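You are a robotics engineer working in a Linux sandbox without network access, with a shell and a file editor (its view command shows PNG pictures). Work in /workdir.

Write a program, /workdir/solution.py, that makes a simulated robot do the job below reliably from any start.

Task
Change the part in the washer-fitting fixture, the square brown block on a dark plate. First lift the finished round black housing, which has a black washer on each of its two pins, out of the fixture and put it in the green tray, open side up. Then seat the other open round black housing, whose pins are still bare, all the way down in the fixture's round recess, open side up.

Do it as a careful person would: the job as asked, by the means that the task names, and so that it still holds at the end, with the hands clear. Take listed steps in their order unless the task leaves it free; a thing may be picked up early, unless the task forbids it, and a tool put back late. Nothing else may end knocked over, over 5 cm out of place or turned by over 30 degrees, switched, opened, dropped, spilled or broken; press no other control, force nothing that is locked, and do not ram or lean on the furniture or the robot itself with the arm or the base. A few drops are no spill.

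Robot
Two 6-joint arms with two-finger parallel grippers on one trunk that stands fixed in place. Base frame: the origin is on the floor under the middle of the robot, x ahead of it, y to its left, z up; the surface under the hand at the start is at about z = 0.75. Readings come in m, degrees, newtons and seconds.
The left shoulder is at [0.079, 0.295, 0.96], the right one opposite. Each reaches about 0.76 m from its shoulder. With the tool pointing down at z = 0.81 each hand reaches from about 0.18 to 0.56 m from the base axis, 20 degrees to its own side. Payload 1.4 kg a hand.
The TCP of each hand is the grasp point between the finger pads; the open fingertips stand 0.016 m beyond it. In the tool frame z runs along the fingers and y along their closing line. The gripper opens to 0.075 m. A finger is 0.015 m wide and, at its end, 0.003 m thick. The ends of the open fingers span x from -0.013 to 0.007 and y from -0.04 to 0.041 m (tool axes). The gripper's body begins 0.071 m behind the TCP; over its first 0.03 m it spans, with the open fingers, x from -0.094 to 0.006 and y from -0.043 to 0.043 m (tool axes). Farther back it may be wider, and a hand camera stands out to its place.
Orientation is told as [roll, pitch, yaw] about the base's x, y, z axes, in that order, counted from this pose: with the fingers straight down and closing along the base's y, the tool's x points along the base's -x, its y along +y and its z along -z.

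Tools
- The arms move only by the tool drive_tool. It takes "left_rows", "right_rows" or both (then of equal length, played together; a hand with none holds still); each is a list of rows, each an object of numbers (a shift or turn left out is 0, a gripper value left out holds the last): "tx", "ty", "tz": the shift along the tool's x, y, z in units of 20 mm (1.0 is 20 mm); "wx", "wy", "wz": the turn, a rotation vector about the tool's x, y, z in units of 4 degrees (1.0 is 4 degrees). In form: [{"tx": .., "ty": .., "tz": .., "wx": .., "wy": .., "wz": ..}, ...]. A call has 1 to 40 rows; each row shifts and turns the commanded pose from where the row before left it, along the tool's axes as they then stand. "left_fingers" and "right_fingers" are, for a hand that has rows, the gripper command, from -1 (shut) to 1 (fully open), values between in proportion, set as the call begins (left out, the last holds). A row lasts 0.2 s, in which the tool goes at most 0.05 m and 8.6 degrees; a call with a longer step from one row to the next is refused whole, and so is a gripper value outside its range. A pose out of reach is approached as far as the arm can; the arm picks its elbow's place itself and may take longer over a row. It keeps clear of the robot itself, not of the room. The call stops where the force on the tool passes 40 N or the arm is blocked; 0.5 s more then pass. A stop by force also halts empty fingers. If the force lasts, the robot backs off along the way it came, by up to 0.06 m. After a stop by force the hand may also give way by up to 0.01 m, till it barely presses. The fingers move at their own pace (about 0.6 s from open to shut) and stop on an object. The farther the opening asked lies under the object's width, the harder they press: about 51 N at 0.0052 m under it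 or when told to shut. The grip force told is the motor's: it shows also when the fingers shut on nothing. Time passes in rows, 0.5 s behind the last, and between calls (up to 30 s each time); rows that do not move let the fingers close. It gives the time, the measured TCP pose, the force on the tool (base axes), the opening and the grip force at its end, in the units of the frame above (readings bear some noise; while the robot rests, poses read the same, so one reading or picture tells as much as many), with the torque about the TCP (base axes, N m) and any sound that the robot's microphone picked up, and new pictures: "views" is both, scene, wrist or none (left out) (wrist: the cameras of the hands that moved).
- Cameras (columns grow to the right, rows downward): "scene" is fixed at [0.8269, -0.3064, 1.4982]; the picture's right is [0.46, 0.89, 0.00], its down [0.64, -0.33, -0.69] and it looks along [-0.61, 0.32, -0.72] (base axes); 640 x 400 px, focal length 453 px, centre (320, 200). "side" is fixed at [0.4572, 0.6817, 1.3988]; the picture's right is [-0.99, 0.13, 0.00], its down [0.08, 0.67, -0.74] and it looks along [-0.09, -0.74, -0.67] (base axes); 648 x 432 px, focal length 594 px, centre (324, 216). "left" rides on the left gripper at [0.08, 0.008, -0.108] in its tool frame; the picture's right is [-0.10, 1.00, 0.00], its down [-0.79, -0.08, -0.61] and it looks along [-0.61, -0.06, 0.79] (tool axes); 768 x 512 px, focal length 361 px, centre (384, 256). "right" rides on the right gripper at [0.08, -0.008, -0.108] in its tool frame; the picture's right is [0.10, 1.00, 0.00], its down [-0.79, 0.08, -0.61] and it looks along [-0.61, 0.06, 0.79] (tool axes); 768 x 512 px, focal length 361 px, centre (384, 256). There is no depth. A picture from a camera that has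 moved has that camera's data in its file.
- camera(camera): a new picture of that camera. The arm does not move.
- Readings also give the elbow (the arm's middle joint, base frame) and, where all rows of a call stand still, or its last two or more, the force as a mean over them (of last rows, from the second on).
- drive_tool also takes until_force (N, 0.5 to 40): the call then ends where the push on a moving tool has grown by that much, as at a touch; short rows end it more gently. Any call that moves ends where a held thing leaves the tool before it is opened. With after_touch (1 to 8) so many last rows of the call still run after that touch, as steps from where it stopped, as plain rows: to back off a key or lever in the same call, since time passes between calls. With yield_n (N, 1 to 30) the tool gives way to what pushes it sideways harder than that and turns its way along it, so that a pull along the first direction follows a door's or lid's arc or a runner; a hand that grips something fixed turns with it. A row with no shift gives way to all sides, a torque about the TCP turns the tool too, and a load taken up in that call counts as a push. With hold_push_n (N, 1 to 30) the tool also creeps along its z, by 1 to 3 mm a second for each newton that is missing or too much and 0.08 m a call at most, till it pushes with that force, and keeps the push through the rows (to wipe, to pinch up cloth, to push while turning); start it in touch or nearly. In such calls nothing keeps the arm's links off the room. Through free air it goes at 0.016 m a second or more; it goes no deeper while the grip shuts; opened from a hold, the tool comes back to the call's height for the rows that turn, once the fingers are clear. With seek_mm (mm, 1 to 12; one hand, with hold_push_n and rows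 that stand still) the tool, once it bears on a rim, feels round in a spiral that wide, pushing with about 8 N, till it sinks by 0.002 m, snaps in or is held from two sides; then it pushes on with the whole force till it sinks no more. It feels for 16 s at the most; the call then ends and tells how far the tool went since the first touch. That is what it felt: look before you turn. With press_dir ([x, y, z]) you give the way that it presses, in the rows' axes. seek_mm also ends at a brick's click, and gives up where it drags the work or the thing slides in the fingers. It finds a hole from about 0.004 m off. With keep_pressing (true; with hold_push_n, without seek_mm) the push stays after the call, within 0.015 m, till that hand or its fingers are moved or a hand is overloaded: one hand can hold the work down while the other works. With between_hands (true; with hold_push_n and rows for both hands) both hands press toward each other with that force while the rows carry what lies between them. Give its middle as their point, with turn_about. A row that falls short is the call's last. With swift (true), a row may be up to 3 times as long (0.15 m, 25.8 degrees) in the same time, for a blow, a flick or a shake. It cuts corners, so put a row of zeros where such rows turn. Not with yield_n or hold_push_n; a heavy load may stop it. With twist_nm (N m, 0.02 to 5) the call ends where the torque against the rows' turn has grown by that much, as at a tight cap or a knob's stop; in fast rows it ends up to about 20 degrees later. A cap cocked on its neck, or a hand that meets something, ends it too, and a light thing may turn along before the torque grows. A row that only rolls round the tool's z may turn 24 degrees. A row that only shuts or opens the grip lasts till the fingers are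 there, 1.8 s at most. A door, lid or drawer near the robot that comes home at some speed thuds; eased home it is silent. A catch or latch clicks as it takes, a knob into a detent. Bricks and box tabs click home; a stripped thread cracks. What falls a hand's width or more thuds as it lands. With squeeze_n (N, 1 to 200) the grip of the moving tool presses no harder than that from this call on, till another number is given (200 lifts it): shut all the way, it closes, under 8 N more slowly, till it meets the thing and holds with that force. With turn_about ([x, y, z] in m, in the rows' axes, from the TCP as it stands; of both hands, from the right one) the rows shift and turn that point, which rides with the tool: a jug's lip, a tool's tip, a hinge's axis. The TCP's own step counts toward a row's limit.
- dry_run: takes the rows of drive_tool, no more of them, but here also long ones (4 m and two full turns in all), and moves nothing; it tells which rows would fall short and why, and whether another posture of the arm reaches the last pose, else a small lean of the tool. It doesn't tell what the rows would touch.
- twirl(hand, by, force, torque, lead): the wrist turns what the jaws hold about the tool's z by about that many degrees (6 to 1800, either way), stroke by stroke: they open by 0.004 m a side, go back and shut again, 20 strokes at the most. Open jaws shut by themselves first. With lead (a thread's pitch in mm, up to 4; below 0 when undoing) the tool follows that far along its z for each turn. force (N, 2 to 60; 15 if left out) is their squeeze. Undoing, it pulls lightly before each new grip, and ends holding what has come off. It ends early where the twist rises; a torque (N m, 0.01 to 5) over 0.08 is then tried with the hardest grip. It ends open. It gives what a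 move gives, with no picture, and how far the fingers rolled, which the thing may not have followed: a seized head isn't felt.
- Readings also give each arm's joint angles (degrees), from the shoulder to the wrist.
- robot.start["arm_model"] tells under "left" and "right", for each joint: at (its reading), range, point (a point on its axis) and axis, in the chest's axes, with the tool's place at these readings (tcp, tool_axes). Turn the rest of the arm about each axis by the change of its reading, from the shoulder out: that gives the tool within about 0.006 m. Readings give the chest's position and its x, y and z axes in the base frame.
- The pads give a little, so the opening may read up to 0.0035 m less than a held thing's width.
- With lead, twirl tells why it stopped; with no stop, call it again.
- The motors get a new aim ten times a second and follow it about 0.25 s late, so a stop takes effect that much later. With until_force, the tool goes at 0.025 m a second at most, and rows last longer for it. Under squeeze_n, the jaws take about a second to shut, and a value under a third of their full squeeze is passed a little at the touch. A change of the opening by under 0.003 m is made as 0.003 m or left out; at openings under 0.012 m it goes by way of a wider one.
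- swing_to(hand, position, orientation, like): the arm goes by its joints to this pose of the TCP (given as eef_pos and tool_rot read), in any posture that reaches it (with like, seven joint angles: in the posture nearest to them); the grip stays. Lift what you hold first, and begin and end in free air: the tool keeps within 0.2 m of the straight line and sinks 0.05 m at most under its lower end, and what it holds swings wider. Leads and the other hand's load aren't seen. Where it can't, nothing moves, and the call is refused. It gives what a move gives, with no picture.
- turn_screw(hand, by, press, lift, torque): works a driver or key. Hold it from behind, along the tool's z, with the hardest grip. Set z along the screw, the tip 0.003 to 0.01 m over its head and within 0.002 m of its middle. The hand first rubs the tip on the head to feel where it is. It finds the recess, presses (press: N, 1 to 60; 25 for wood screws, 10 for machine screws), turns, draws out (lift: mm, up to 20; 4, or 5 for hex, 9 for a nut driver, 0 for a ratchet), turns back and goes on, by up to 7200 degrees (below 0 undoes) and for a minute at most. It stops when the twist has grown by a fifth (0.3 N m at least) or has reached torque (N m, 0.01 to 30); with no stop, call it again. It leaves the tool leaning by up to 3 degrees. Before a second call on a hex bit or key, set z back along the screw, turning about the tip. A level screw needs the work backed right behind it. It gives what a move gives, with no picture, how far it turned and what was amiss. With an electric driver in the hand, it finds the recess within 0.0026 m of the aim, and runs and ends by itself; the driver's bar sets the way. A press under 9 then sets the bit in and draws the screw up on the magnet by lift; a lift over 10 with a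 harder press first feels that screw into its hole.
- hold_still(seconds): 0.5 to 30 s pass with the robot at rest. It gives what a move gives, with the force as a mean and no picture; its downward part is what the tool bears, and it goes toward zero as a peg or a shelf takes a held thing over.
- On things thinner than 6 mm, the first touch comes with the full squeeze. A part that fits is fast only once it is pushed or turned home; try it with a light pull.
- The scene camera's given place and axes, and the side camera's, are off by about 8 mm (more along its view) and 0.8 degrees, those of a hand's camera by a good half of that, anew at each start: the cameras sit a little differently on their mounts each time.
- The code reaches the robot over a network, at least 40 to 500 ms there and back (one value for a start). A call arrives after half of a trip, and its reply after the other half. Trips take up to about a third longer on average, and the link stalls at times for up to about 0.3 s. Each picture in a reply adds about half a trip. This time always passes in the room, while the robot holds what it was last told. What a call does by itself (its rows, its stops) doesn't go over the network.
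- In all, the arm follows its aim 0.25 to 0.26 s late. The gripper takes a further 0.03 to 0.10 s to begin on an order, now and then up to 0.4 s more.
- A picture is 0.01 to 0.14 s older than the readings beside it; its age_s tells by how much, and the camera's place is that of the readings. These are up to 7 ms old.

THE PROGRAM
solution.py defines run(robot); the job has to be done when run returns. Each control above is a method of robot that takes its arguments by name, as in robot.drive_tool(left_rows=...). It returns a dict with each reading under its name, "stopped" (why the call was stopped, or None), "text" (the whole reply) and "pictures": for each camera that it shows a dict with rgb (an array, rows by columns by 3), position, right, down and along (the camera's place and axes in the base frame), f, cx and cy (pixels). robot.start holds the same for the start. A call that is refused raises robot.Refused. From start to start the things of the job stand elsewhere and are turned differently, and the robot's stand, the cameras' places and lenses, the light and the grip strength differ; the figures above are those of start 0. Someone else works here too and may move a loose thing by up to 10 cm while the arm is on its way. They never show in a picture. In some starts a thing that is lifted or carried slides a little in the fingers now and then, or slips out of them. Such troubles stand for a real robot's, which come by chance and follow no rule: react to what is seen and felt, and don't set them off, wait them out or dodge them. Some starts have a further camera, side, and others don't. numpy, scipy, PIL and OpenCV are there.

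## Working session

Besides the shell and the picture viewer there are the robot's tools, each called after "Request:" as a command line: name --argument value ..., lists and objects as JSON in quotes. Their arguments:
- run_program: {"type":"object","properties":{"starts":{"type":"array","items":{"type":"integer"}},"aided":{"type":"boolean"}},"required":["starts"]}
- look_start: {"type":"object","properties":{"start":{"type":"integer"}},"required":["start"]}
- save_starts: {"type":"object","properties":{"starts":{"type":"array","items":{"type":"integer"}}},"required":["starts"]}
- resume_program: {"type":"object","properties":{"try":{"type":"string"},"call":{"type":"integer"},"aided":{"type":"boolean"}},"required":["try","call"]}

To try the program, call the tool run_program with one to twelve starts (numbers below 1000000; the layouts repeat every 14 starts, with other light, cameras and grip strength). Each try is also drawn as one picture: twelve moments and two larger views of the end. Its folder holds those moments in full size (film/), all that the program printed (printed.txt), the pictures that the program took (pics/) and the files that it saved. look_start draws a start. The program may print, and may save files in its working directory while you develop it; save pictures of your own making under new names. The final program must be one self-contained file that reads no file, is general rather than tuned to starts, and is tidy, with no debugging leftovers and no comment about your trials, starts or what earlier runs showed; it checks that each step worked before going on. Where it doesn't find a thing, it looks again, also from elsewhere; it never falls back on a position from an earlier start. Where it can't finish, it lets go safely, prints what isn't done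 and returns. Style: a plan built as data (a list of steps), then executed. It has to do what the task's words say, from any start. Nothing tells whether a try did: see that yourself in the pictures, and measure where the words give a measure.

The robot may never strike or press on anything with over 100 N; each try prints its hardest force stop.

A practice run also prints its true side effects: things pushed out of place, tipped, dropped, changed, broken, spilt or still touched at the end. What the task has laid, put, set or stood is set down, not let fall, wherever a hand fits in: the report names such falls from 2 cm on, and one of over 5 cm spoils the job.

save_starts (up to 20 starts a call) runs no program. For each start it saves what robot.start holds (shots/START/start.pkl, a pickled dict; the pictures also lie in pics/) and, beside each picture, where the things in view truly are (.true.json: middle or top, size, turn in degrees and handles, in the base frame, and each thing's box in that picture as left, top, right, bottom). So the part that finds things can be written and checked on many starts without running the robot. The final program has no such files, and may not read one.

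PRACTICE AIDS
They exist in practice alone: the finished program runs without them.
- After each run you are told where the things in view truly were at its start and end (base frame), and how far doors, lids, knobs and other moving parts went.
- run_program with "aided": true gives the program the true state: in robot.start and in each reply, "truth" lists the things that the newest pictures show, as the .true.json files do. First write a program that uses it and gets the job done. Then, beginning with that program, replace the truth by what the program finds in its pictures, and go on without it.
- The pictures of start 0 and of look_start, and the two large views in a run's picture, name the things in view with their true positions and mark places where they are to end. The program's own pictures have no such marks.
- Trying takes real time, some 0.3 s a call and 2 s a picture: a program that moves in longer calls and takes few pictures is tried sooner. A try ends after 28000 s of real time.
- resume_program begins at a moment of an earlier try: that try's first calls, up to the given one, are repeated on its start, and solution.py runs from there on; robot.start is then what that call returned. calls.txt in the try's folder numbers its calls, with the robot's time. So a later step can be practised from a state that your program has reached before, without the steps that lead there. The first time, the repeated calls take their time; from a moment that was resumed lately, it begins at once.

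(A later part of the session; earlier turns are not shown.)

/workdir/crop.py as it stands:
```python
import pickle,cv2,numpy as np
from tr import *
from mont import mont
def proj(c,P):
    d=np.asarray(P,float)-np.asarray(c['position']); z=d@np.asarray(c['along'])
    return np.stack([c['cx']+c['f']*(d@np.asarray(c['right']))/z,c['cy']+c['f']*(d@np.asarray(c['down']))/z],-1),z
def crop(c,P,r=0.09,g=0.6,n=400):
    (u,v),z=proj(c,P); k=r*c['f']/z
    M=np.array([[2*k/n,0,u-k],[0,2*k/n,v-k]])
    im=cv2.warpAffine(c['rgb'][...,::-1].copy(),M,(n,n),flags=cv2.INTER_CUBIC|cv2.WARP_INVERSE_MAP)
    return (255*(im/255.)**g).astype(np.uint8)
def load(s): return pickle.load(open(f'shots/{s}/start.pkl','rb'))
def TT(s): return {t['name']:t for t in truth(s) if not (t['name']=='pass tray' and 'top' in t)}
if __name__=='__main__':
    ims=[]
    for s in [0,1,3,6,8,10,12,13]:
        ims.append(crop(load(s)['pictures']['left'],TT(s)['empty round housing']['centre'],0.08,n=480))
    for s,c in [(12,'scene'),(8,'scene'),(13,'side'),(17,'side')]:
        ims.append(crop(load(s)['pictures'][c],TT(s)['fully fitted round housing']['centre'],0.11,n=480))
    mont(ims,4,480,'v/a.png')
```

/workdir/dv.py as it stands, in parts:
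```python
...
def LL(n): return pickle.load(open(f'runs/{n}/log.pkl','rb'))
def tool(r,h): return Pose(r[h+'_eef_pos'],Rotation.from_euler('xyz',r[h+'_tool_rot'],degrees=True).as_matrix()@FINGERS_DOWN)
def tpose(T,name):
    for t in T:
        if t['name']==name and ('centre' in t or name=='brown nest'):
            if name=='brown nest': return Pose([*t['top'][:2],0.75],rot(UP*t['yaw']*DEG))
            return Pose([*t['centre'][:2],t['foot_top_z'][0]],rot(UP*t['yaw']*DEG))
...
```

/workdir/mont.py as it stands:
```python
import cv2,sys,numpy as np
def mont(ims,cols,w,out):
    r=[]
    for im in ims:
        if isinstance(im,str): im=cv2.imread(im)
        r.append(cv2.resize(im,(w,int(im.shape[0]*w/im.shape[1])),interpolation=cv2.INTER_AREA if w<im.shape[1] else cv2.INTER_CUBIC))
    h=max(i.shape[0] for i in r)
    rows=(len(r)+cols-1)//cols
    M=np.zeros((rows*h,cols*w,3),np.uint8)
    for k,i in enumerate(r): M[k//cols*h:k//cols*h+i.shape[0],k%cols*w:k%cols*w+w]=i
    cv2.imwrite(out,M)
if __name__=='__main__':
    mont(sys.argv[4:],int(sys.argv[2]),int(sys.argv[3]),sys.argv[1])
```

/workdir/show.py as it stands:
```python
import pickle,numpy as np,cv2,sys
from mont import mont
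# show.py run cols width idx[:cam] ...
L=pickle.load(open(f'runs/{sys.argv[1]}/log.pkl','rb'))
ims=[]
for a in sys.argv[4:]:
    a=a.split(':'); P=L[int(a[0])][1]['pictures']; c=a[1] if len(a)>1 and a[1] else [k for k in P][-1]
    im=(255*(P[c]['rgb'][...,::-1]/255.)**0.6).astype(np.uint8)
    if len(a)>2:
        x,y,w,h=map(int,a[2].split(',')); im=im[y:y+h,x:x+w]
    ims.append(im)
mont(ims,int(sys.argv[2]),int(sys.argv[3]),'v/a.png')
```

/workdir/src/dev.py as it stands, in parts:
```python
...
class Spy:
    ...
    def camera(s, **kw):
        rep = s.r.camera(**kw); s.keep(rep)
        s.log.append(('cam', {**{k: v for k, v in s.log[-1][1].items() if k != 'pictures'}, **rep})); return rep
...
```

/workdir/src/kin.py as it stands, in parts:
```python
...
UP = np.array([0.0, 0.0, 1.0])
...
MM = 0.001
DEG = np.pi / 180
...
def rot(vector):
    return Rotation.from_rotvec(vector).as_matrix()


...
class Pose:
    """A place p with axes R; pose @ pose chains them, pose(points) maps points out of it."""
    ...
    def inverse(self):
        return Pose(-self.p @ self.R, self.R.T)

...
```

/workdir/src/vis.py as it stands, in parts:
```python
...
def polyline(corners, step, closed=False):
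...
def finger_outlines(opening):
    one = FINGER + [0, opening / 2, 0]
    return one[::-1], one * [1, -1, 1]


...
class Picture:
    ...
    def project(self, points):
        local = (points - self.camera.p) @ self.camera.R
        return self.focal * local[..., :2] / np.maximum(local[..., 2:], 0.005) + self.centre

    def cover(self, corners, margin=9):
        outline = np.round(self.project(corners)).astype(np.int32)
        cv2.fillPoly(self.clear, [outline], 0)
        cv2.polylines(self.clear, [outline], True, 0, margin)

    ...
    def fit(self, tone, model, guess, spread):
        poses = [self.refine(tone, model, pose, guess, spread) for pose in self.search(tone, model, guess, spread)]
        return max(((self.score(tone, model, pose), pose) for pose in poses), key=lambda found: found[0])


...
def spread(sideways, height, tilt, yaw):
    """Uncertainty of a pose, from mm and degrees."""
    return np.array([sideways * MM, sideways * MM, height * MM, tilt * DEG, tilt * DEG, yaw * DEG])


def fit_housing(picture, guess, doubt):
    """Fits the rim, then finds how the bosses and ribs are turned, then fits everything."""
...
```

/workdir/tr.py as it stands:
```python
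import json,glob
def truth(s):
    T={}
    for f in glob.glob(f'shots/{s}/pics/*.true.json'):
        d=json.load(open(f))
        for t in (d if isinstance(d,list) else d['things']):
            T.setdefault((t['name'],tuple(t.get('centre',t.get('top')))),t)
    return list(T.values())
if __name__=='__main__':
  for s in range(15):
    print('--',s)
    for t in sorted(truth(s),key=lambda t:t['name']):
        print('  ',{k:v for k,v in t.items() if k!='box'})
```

Request:
run_program --starts '[10]' --aided true

```text
start 10: the program ran to its end; ended at 138 s after 109 calls; force stops 0; side effects: none; picture: runs/006_start10/film.png
truly, at the start (base frame, m): fully fitted round housing middle [0.47, 0.069, 0.8], turned -90.0 degrees; pass tray top [0.351, -0.271, 0.754], turned 144.0 degrees; empty round housing middle [0.345, 0.288, 0.775], turned 140.0 degrees; brown nest top [0.47, 0.07, 0.775], turned -90.0 degrees; rubber washer middle [0.491, 0.099, 0.81], turned -90.0 degrees; rubber washer middle [0.491, 0.049, 0.81], turned -90.0 degrees; brown nest fixture middle [0.473, 0.066, 0.769], turned -90.0 degrees; pass tray middle [0.351, -0.271, 0.77], turned 144.0 degrees; housing cover middle [0.545, -0.14, 0.765], turned -90.0 degrees; tablet button middle [0.58, 0.342, 0.761], slid to -0.0 (shut 0.0, open 0.001); tablet middle [0.546, 0.446, 0.799], turned -9.0 degrees
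truly, at the end (base frame, m): fully fitted round housing middle [0.353, -0.274, 0.779], turned 130.0 degrees; pass tray top [0.351, -0.271, 0.754], turned 144.0 degrees; empty round housing middle [0.355, 0.279, 0.775], turned 148.0 degrees; brown nest top [0.471, 0.071, 0.775], turned -90.0 degrees; rubber washer middle [0.324, -0.272, 0.789], turned 130.0 degrees; rubber washer middle [0.357, -0.31, 0.789], turned 130.0 degrees; pass tray middle [0.351, -0.271, 0.77], turned 144.0 degrees; tablet middle [0.546, 0.446, 0.799], turned -9.0 degrees; tablet button middle [0.58, 0.342, 0.761], slid to -0.0 (shut 0.0, open 0.001); housing cover middle [0.545, -0.14, 0.765], turned -90.0 degrees; brown nest fixture middle [0.473, 0.067, 0.769], turned -90.0 degrees; green push-button switch middle [0.651, 0.376, 0.767], turned -23.0 degrees; black box lid middle [0.61, 0.535, 0.806], turned to -0.0 degrees (shut 0.0, open 170.0); black accessory box middle [0.61, 0.533, 0.777], turned -99.0 degrees; green button middle [0.67, 0.42, 0.766], slid to -0.0 (shut 0.0, open 0.003); reject tray middle [0.56, -0.595, 0.77], turned -90.0 degrees
truly, parts that move: tablet button slides from 0 (shut) to 1 (open) mm: -0 at the start, -0 to -0 on the way, -0 at the end; green button slides from 0 (shut) to 3 (open) mm: -0 at the start, -0 to -0 on the way, -0 at the end; black box lid turns from 0 (shut) to 170 (open) degrees: -0 at the start, -0 to -0 on the way, -0 at the end; console power switch turns from 0 (shut) to 50 (open) degrees: 50 at the start, 50 to 50 on the way, 50 at the end
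 open seen 0.52 tilt [-1.3  2.6  0. ] tcp r 66.0 z 35.1 phi -59 lean 25.3 pitch -19.7 w 0.0221 [(0.8, 0)]
 shut seen 0.63 tilt [ 1.6 -2.   0. ] tcp r 58.2 z 35.9 phi -59 lean 23.3 pitch -19.1 w 0.0034 [(0.8, 1)]
 up   seen 0.64 tilt [ 0.  -0.5  0. ] tcp r 58.2 z 36.1 phi -59 lean 23.3 pitch -19.1 w 0.0034 [(0.824, 2)]
tray seen 0.59 tilt [ 2.  -0.1  0. ] tcp r 57.4 z 34.7 phi -60 lean 24.3 pitch -19.3 w 0.0034 [(0.846, 1)]
tray seen 0.51 tilt [ 1.  -2.1  0. ] tcp r 58.4 z 36.8 phi -61 lean 23.9 pitch -17.1 w 0.0034 [(0.814, 1)]
tray seen 0.59 tilt [ 2.  -0.4  0. ] tcp r 57.6 z 35.1 phi -59 lean 24.1 pitch -19.3 w 0.0034 [(0.785, 1)]
95 -20 23 34 [ -8.  -61.9]
82 -20 23 31 [-15.  -46.6]
4 -20 23 34 [-88.8 -17.1]
-45 -20 28 34 [-32.4   9.6]
 open seen 0.57 tilt [ 2.3 -0.8  0. ] tcp r 64.4 z 32.8 phi -47 lean 30.3 pitch -18.9 w 0.0216 [(0.775, 0)]
 shut seen 0.59 tilt [-3.9  2.1  0. ] tcp r 60.8 z 31.9 phi -44 lean 26.5 pitch -21.4 w 0.0036 [(0.778, 4)]
 up   seen 0.66 tilt [-5.3  3.3  0. ] tcp r 55.1 z 31.4 phi -47 lean 25.5 pitch -21.4 w 0.0036 [(0.821, 5)]
-45 0 23 34 [-40.7  25.2]
 open seen 0.65 tilt [ 0.7 -0.4  0. ] tcp r 58.4 z 32.2 phi -45 lean 23.6 pitch 0.8 w 0.0227 [(0.775, 0)]
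 shut seen 0.69 tilt [-0.1  1.   0. ] tcp r 55.6 z 31.8 phi -46 lean 24.3 pitch -0.4 w 0.0036 [(0.775, 0)]
 up   seen 0.66 tilt [0.3 2.2 0. ] tcp r 55.8 z 32.0 phi -46 lean 24.8 pitch -0.6 w 0.0036 [(0.815, 2)]
-45 -20 18 30 [-44.4   3.8]
 open seen 0.61 tilt [0.1 0.3 0. ] tcp r 56.9 z 31.4 phi -48 lean 18.3 pitch -20.6 w 0.0227 [(0.775, 0)]
 shut seen 0.63 tilt [2.8 2.4 0. ] tcp r 55.4 z 32.2 phi -48 lean 23.5 pitch -23.7 w 0.0036 [(0.777, 3)]
 up   seen 0.66 tilt [5.5 6.1 0. ] tcp r 55.4 z 32.0 phi -48 lean 24.4 pitch -23.5 w 0.0036 [(0.807, 8)]
```

```bash
cd /workdir; python3 - <<'E'
from dv import *
L=LL('006_start10'); print([(i,list(r['pictures'])[0][0]) for i,(t,r) in enumerate(L) if t=='cam'])
E
head -24 runs/006_start10/dbg.txt | cut -c1-150
```

```text
[(2, 'l'), (4, 'r'), (7, 'r'), (9, 'r'), (18, 'r'), (20, 'r'), (22, 'r'), (24, 'r'), (26, 'r'), (28, 'r'), (31, 'r'), (34, 'r'), (36, 'l'), (38, 'l'), (40, 'l'), (42, 'l'), (44, 'l'), (46, 'l'), (48, 'r'), (50, 'r'), (52, 'r'), (55, 'l'), (57, 'l'), (62, 'l'), (64, 'l'), (66, 'l'), (70, 'l'), (73, 'l'), (75, 'l'), (79, 'l'), (81, 'l'), (83, 'l'), (87, 'l'), (90, 'l'), (92, 'l'), (101, 'l'), (103, 'l'), (105, 'l'), (109, 'l')]
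  #1 l t 2.2 [346.2 286.3 894.3] [0.0, -0.8, -2.1] F [-0.6, -1.5, 2.6] w 0.075 0.1 
  #3 r t 5.0 [407.1  14.4 892.8] [0.0, -21.9, 41.8] F [-1.3, -0.4, 1.1] w 0.075 0.2 
 seen 0.71 tilt [ 2.5 -1.6  0. ] tcp r 83.9 z 113.2 phi -45 lean -0.8 pitch -19.0 w 0.075 [(0.8, 0)]
  #5 r t 9.3 [412.6  47.9 868. ] [-23.1, -20.9, 128.9] F [1.8, 1.1, -1.6] w 0.075 0.2 
  #6 r t 11.0 [411.8  47.4 867.8] [-23.0, -20.9, 128.8] F [1.1, 1.3, -0.8] w 0.0223 0.0 
 seen 0.70 tilt [ 0.8 -4.   0. ] tcp r 63.2 z 83.7 phi -64 lean 18.4 pitch -21.0 w 0.0223 [(0.8, 0)]
  #8 r t 12.5 [410.6  38.6 836.2] [-26.9, -19.6, 129.0] F [3.7, 2.4, 0.5] w 0.0223 0.0 
 seen 0.64 tilt [-0.2 -0.3  0. ] tcp r 68.3 z 53.0 phi -57 lean 22.0 pitch -20.6 w 0.0223 [(0.8, 0)]
  #10 r t 13.9 [414.5  37.7 835.7] [-28.0, -18.6, 128.6] F [2.3, 3.0, 0.3] w 0.0223 0.2 
  #11 r t 14.8 [414.3  37.9 835.7] [-28.0, -18.7, 128.7] F [2.7, 1.9, 0.2] w 0.0223 0.0 
  #12 r t 15.6 [414.6  38.3 835.6] [-28.1, -18.9, 128.8] F [-4.6, -3.5, 0.2] w 0.0223 0.1 
  #13 r t 16.4 [413.6  38.9 835.5] [-28.0, -18.9, 128.9] F [-0.2, 0.8, 0.5] w 0.0223 0.1 
  #14 r t 17.8 [415.2  46.7 818.9] [-27.8, -19.0, 129.0] F [-4.0, -4.7, 1.2] w 0.0223 0.1 
  #15 r t 18.5 [416.1  47.4 818.7] [-27.8, -19.1, 128.9] F [-4.5, -4.4, 2.0] w 0.0221 0.0 
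  #16 r t 19.4 [415.9  47.8 818.6] [-27.6, -18.8, 128.3] F [-5.0, -6.5, 3.9] w 0.0221 0.0 
  #17 r t 20.2 [416.4  47.5 818.6] [-27.1, -18.8, 128.2] F [-5.7, -5.2, 3.0] w 0.0221 0.0 
  #19 r t 22.2 [417.7  49.3 819.2] [-27.6, -18.6, 128.6] F [-3.6, -3.7, 3.4] w 0.0034 59.9 
  #21 r t 24.8 [414.7  46.2 845.9] [-25.3, -18.3, 127.9] F [-1.4, -1.5, -3.4] w 0.0034 60.5 
  #23 r t 32.7 [ 365.7 -206.7  855.3] [-23.9, -18.3, -11.2] F [-2.8, -0.1, -1.0] w 0.0034 60.0 
  #25 r t 34.9 [ 369.  -205.9  823.1] [-23.7, -18.6, -11.4] F [-0.9, 0.4, 1.6] w 0.0034 59.5 
  #27 r t 37.3 [ 368.6 -205.7  793.7] [-23.7, -18.6, -11.4] F [-0.1, -0.5, 1.2] w 0.0034 60.5 
  #29 r t 39.3 [ 367.4 -207.6  793.3] [-24.1, -18.7, -11.3] F [0.7, 0.7, 1.3] w 0.0164 0.0 
  #30 r t 41.7 [ 364.8 -209.1  868.3] [-24.8, -17.8, -11.0] F [-1.1, 0.3, -2.8] w 0.0164 0.1 
  #32 r t 43.5 [ 364.9 -208.8  869.8] [-24.6, -18.0, -11.0] F [-0.3, -0.3, -2.4] w 0.075 0.1 
```

```bash
cd /workdir; python3 show.py 006_start10 2 800 36::200,0,400,300 38::200,0,400,300 42::200,0,400,300 48::200,0,400,300
```

```text
(no output)
```

View /workdir/v/a.png

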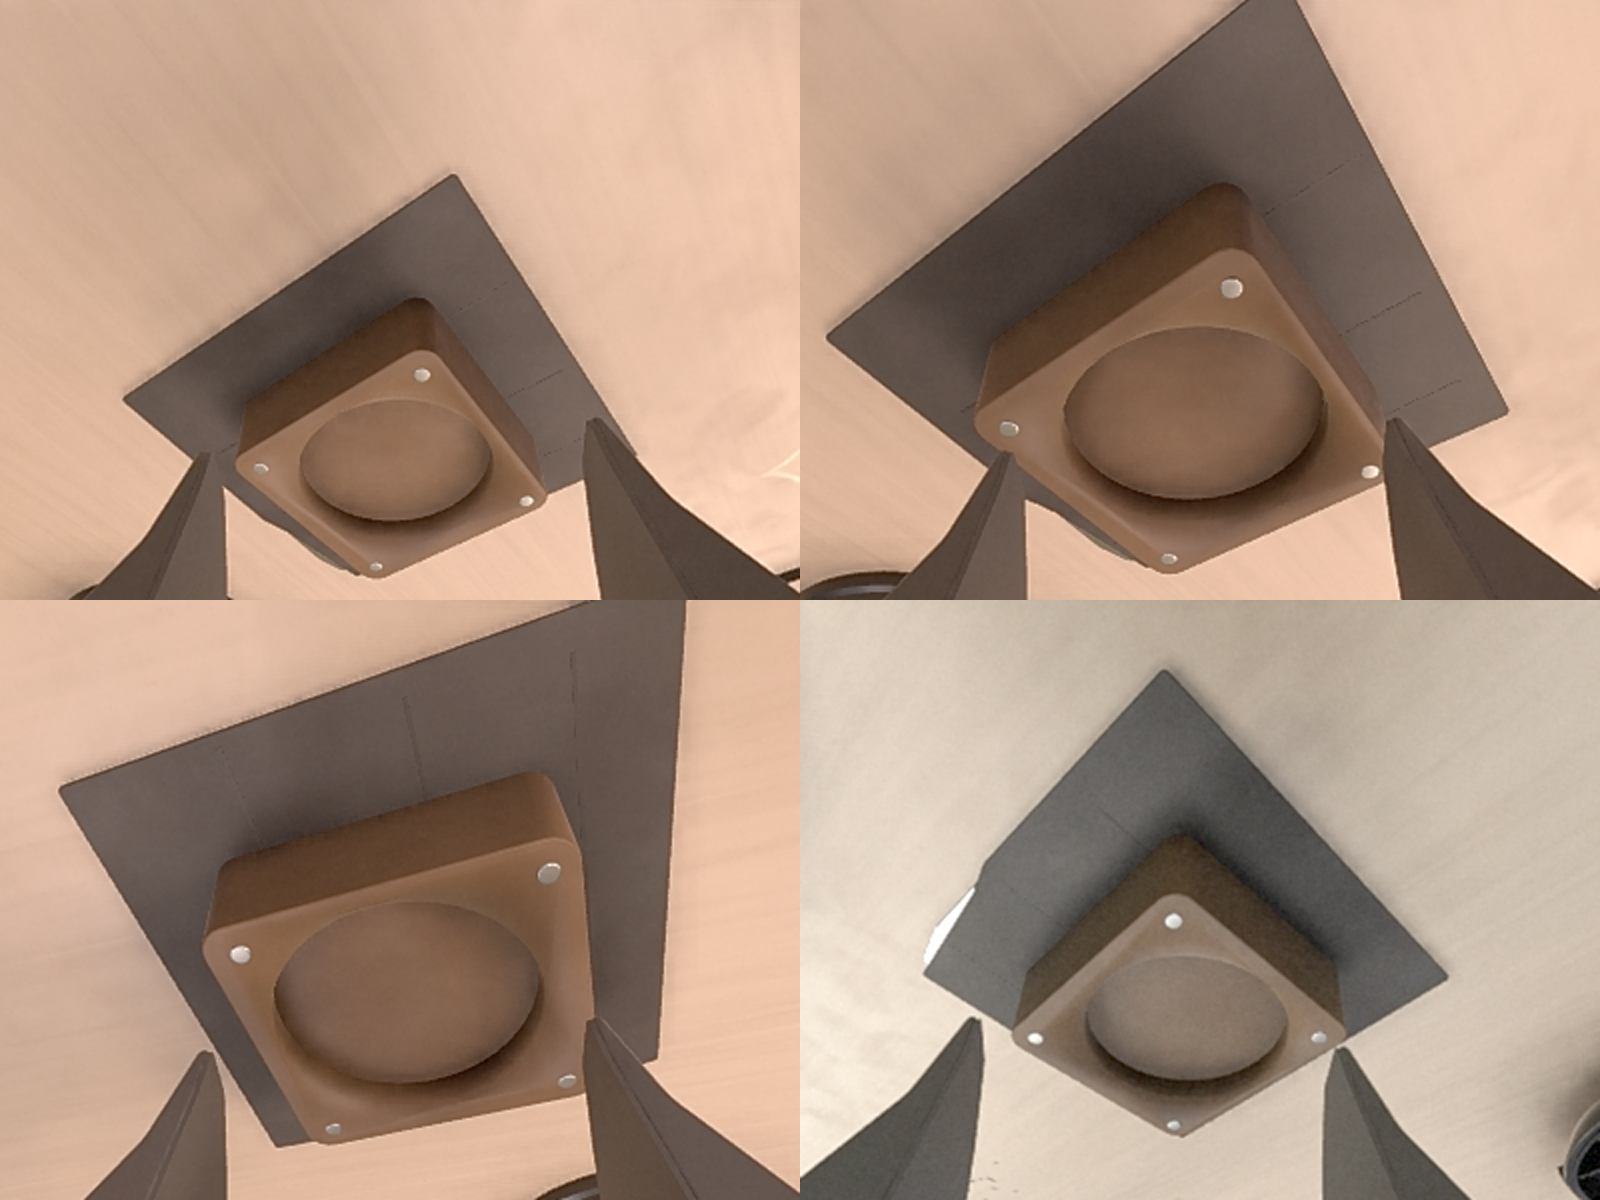

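```bash
cd /workdir; cat >> dv.py <<'E'
def wrist_pics(run):
    L=LL(run); M={}; out={}
    for h in ('left','right'):
        best=[]
        for tag,r in L:
            if h not in r.get('pictures',{}) or h+'_eef_pos' not in r or r[h+'_grip_width']<0.074 or len(best)>3: continue
            pic=Picture(r['pictures'][h]); E=np.vstack([polyline(o,2.5*MM) for o in finger_outlines(r[h+'_grip_width'])])
            s,P=pic.fit('grey',lambda e:E,tool(r,h),spread(5,5,.5,.5)); best.append((s,P.inverse()@pic.camera))
        M[h]=max(best,key=lambda b:b[0])[1]
    def get(i,h=None):
        r=L[i][1]; h=h or [k for k in r['pictures'] if k in M][0]; pic=Picture(r['pictures'][h]); T=pic.camera@M[h].inverse()
        for o in finger_outlines(r[h+'_grip_width']): pic.cover(T(o))
        return pic,r,T
    return get
def rect(pic,P,z,half=0.11,n=660):
    g=(np.arange(n)-n/2+.5)*2*half/n; X,Y=np.meshgrid(g,-g)
    uv=pic.project(P(np.stack([X,Y,X*0+z],-1))).astype(np.float32)
    im=(255*(np.clip(cv2.remap(pic.rgb[...,::-1].copy(),uv,None,cv2.INTER_CUBIC),0,255)/255)**0.6).astype(np.uint8)
    for k in range(30,n,60): im[k,::4]=(255,0,0); im[::4,k]=(255,0,0)
    return im
E
cat > t5.py <<'E'
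from dv import *
ims=[]
g=wrist_pics('003_start7')
for i in (3,10):
    pic,r,T=g(i); G=tpose(r['truth'],'fully fitted round housing'); s,P=fit_housing(pic,G,spread(15,8,4,1))
    F=P@Pose([0,0,-0.025],rot(UP*90*DEG)); ims.append(rect(pic,F,0.0015))
ims.append(rect(pic,F,0.037))
from crop import load,TT
for s,c in ((2,'right'),(4,'right'),(12,'scene')):
    pic=Picture(load(s)['pictures'][c]); G=tpose(TT(s).values(),'pass tray'); ims.append(rect(pic,G,0.04))
mont(ims,3,660,'v/a.png')
E
python3 t5.py
```

```text
(no output)
```

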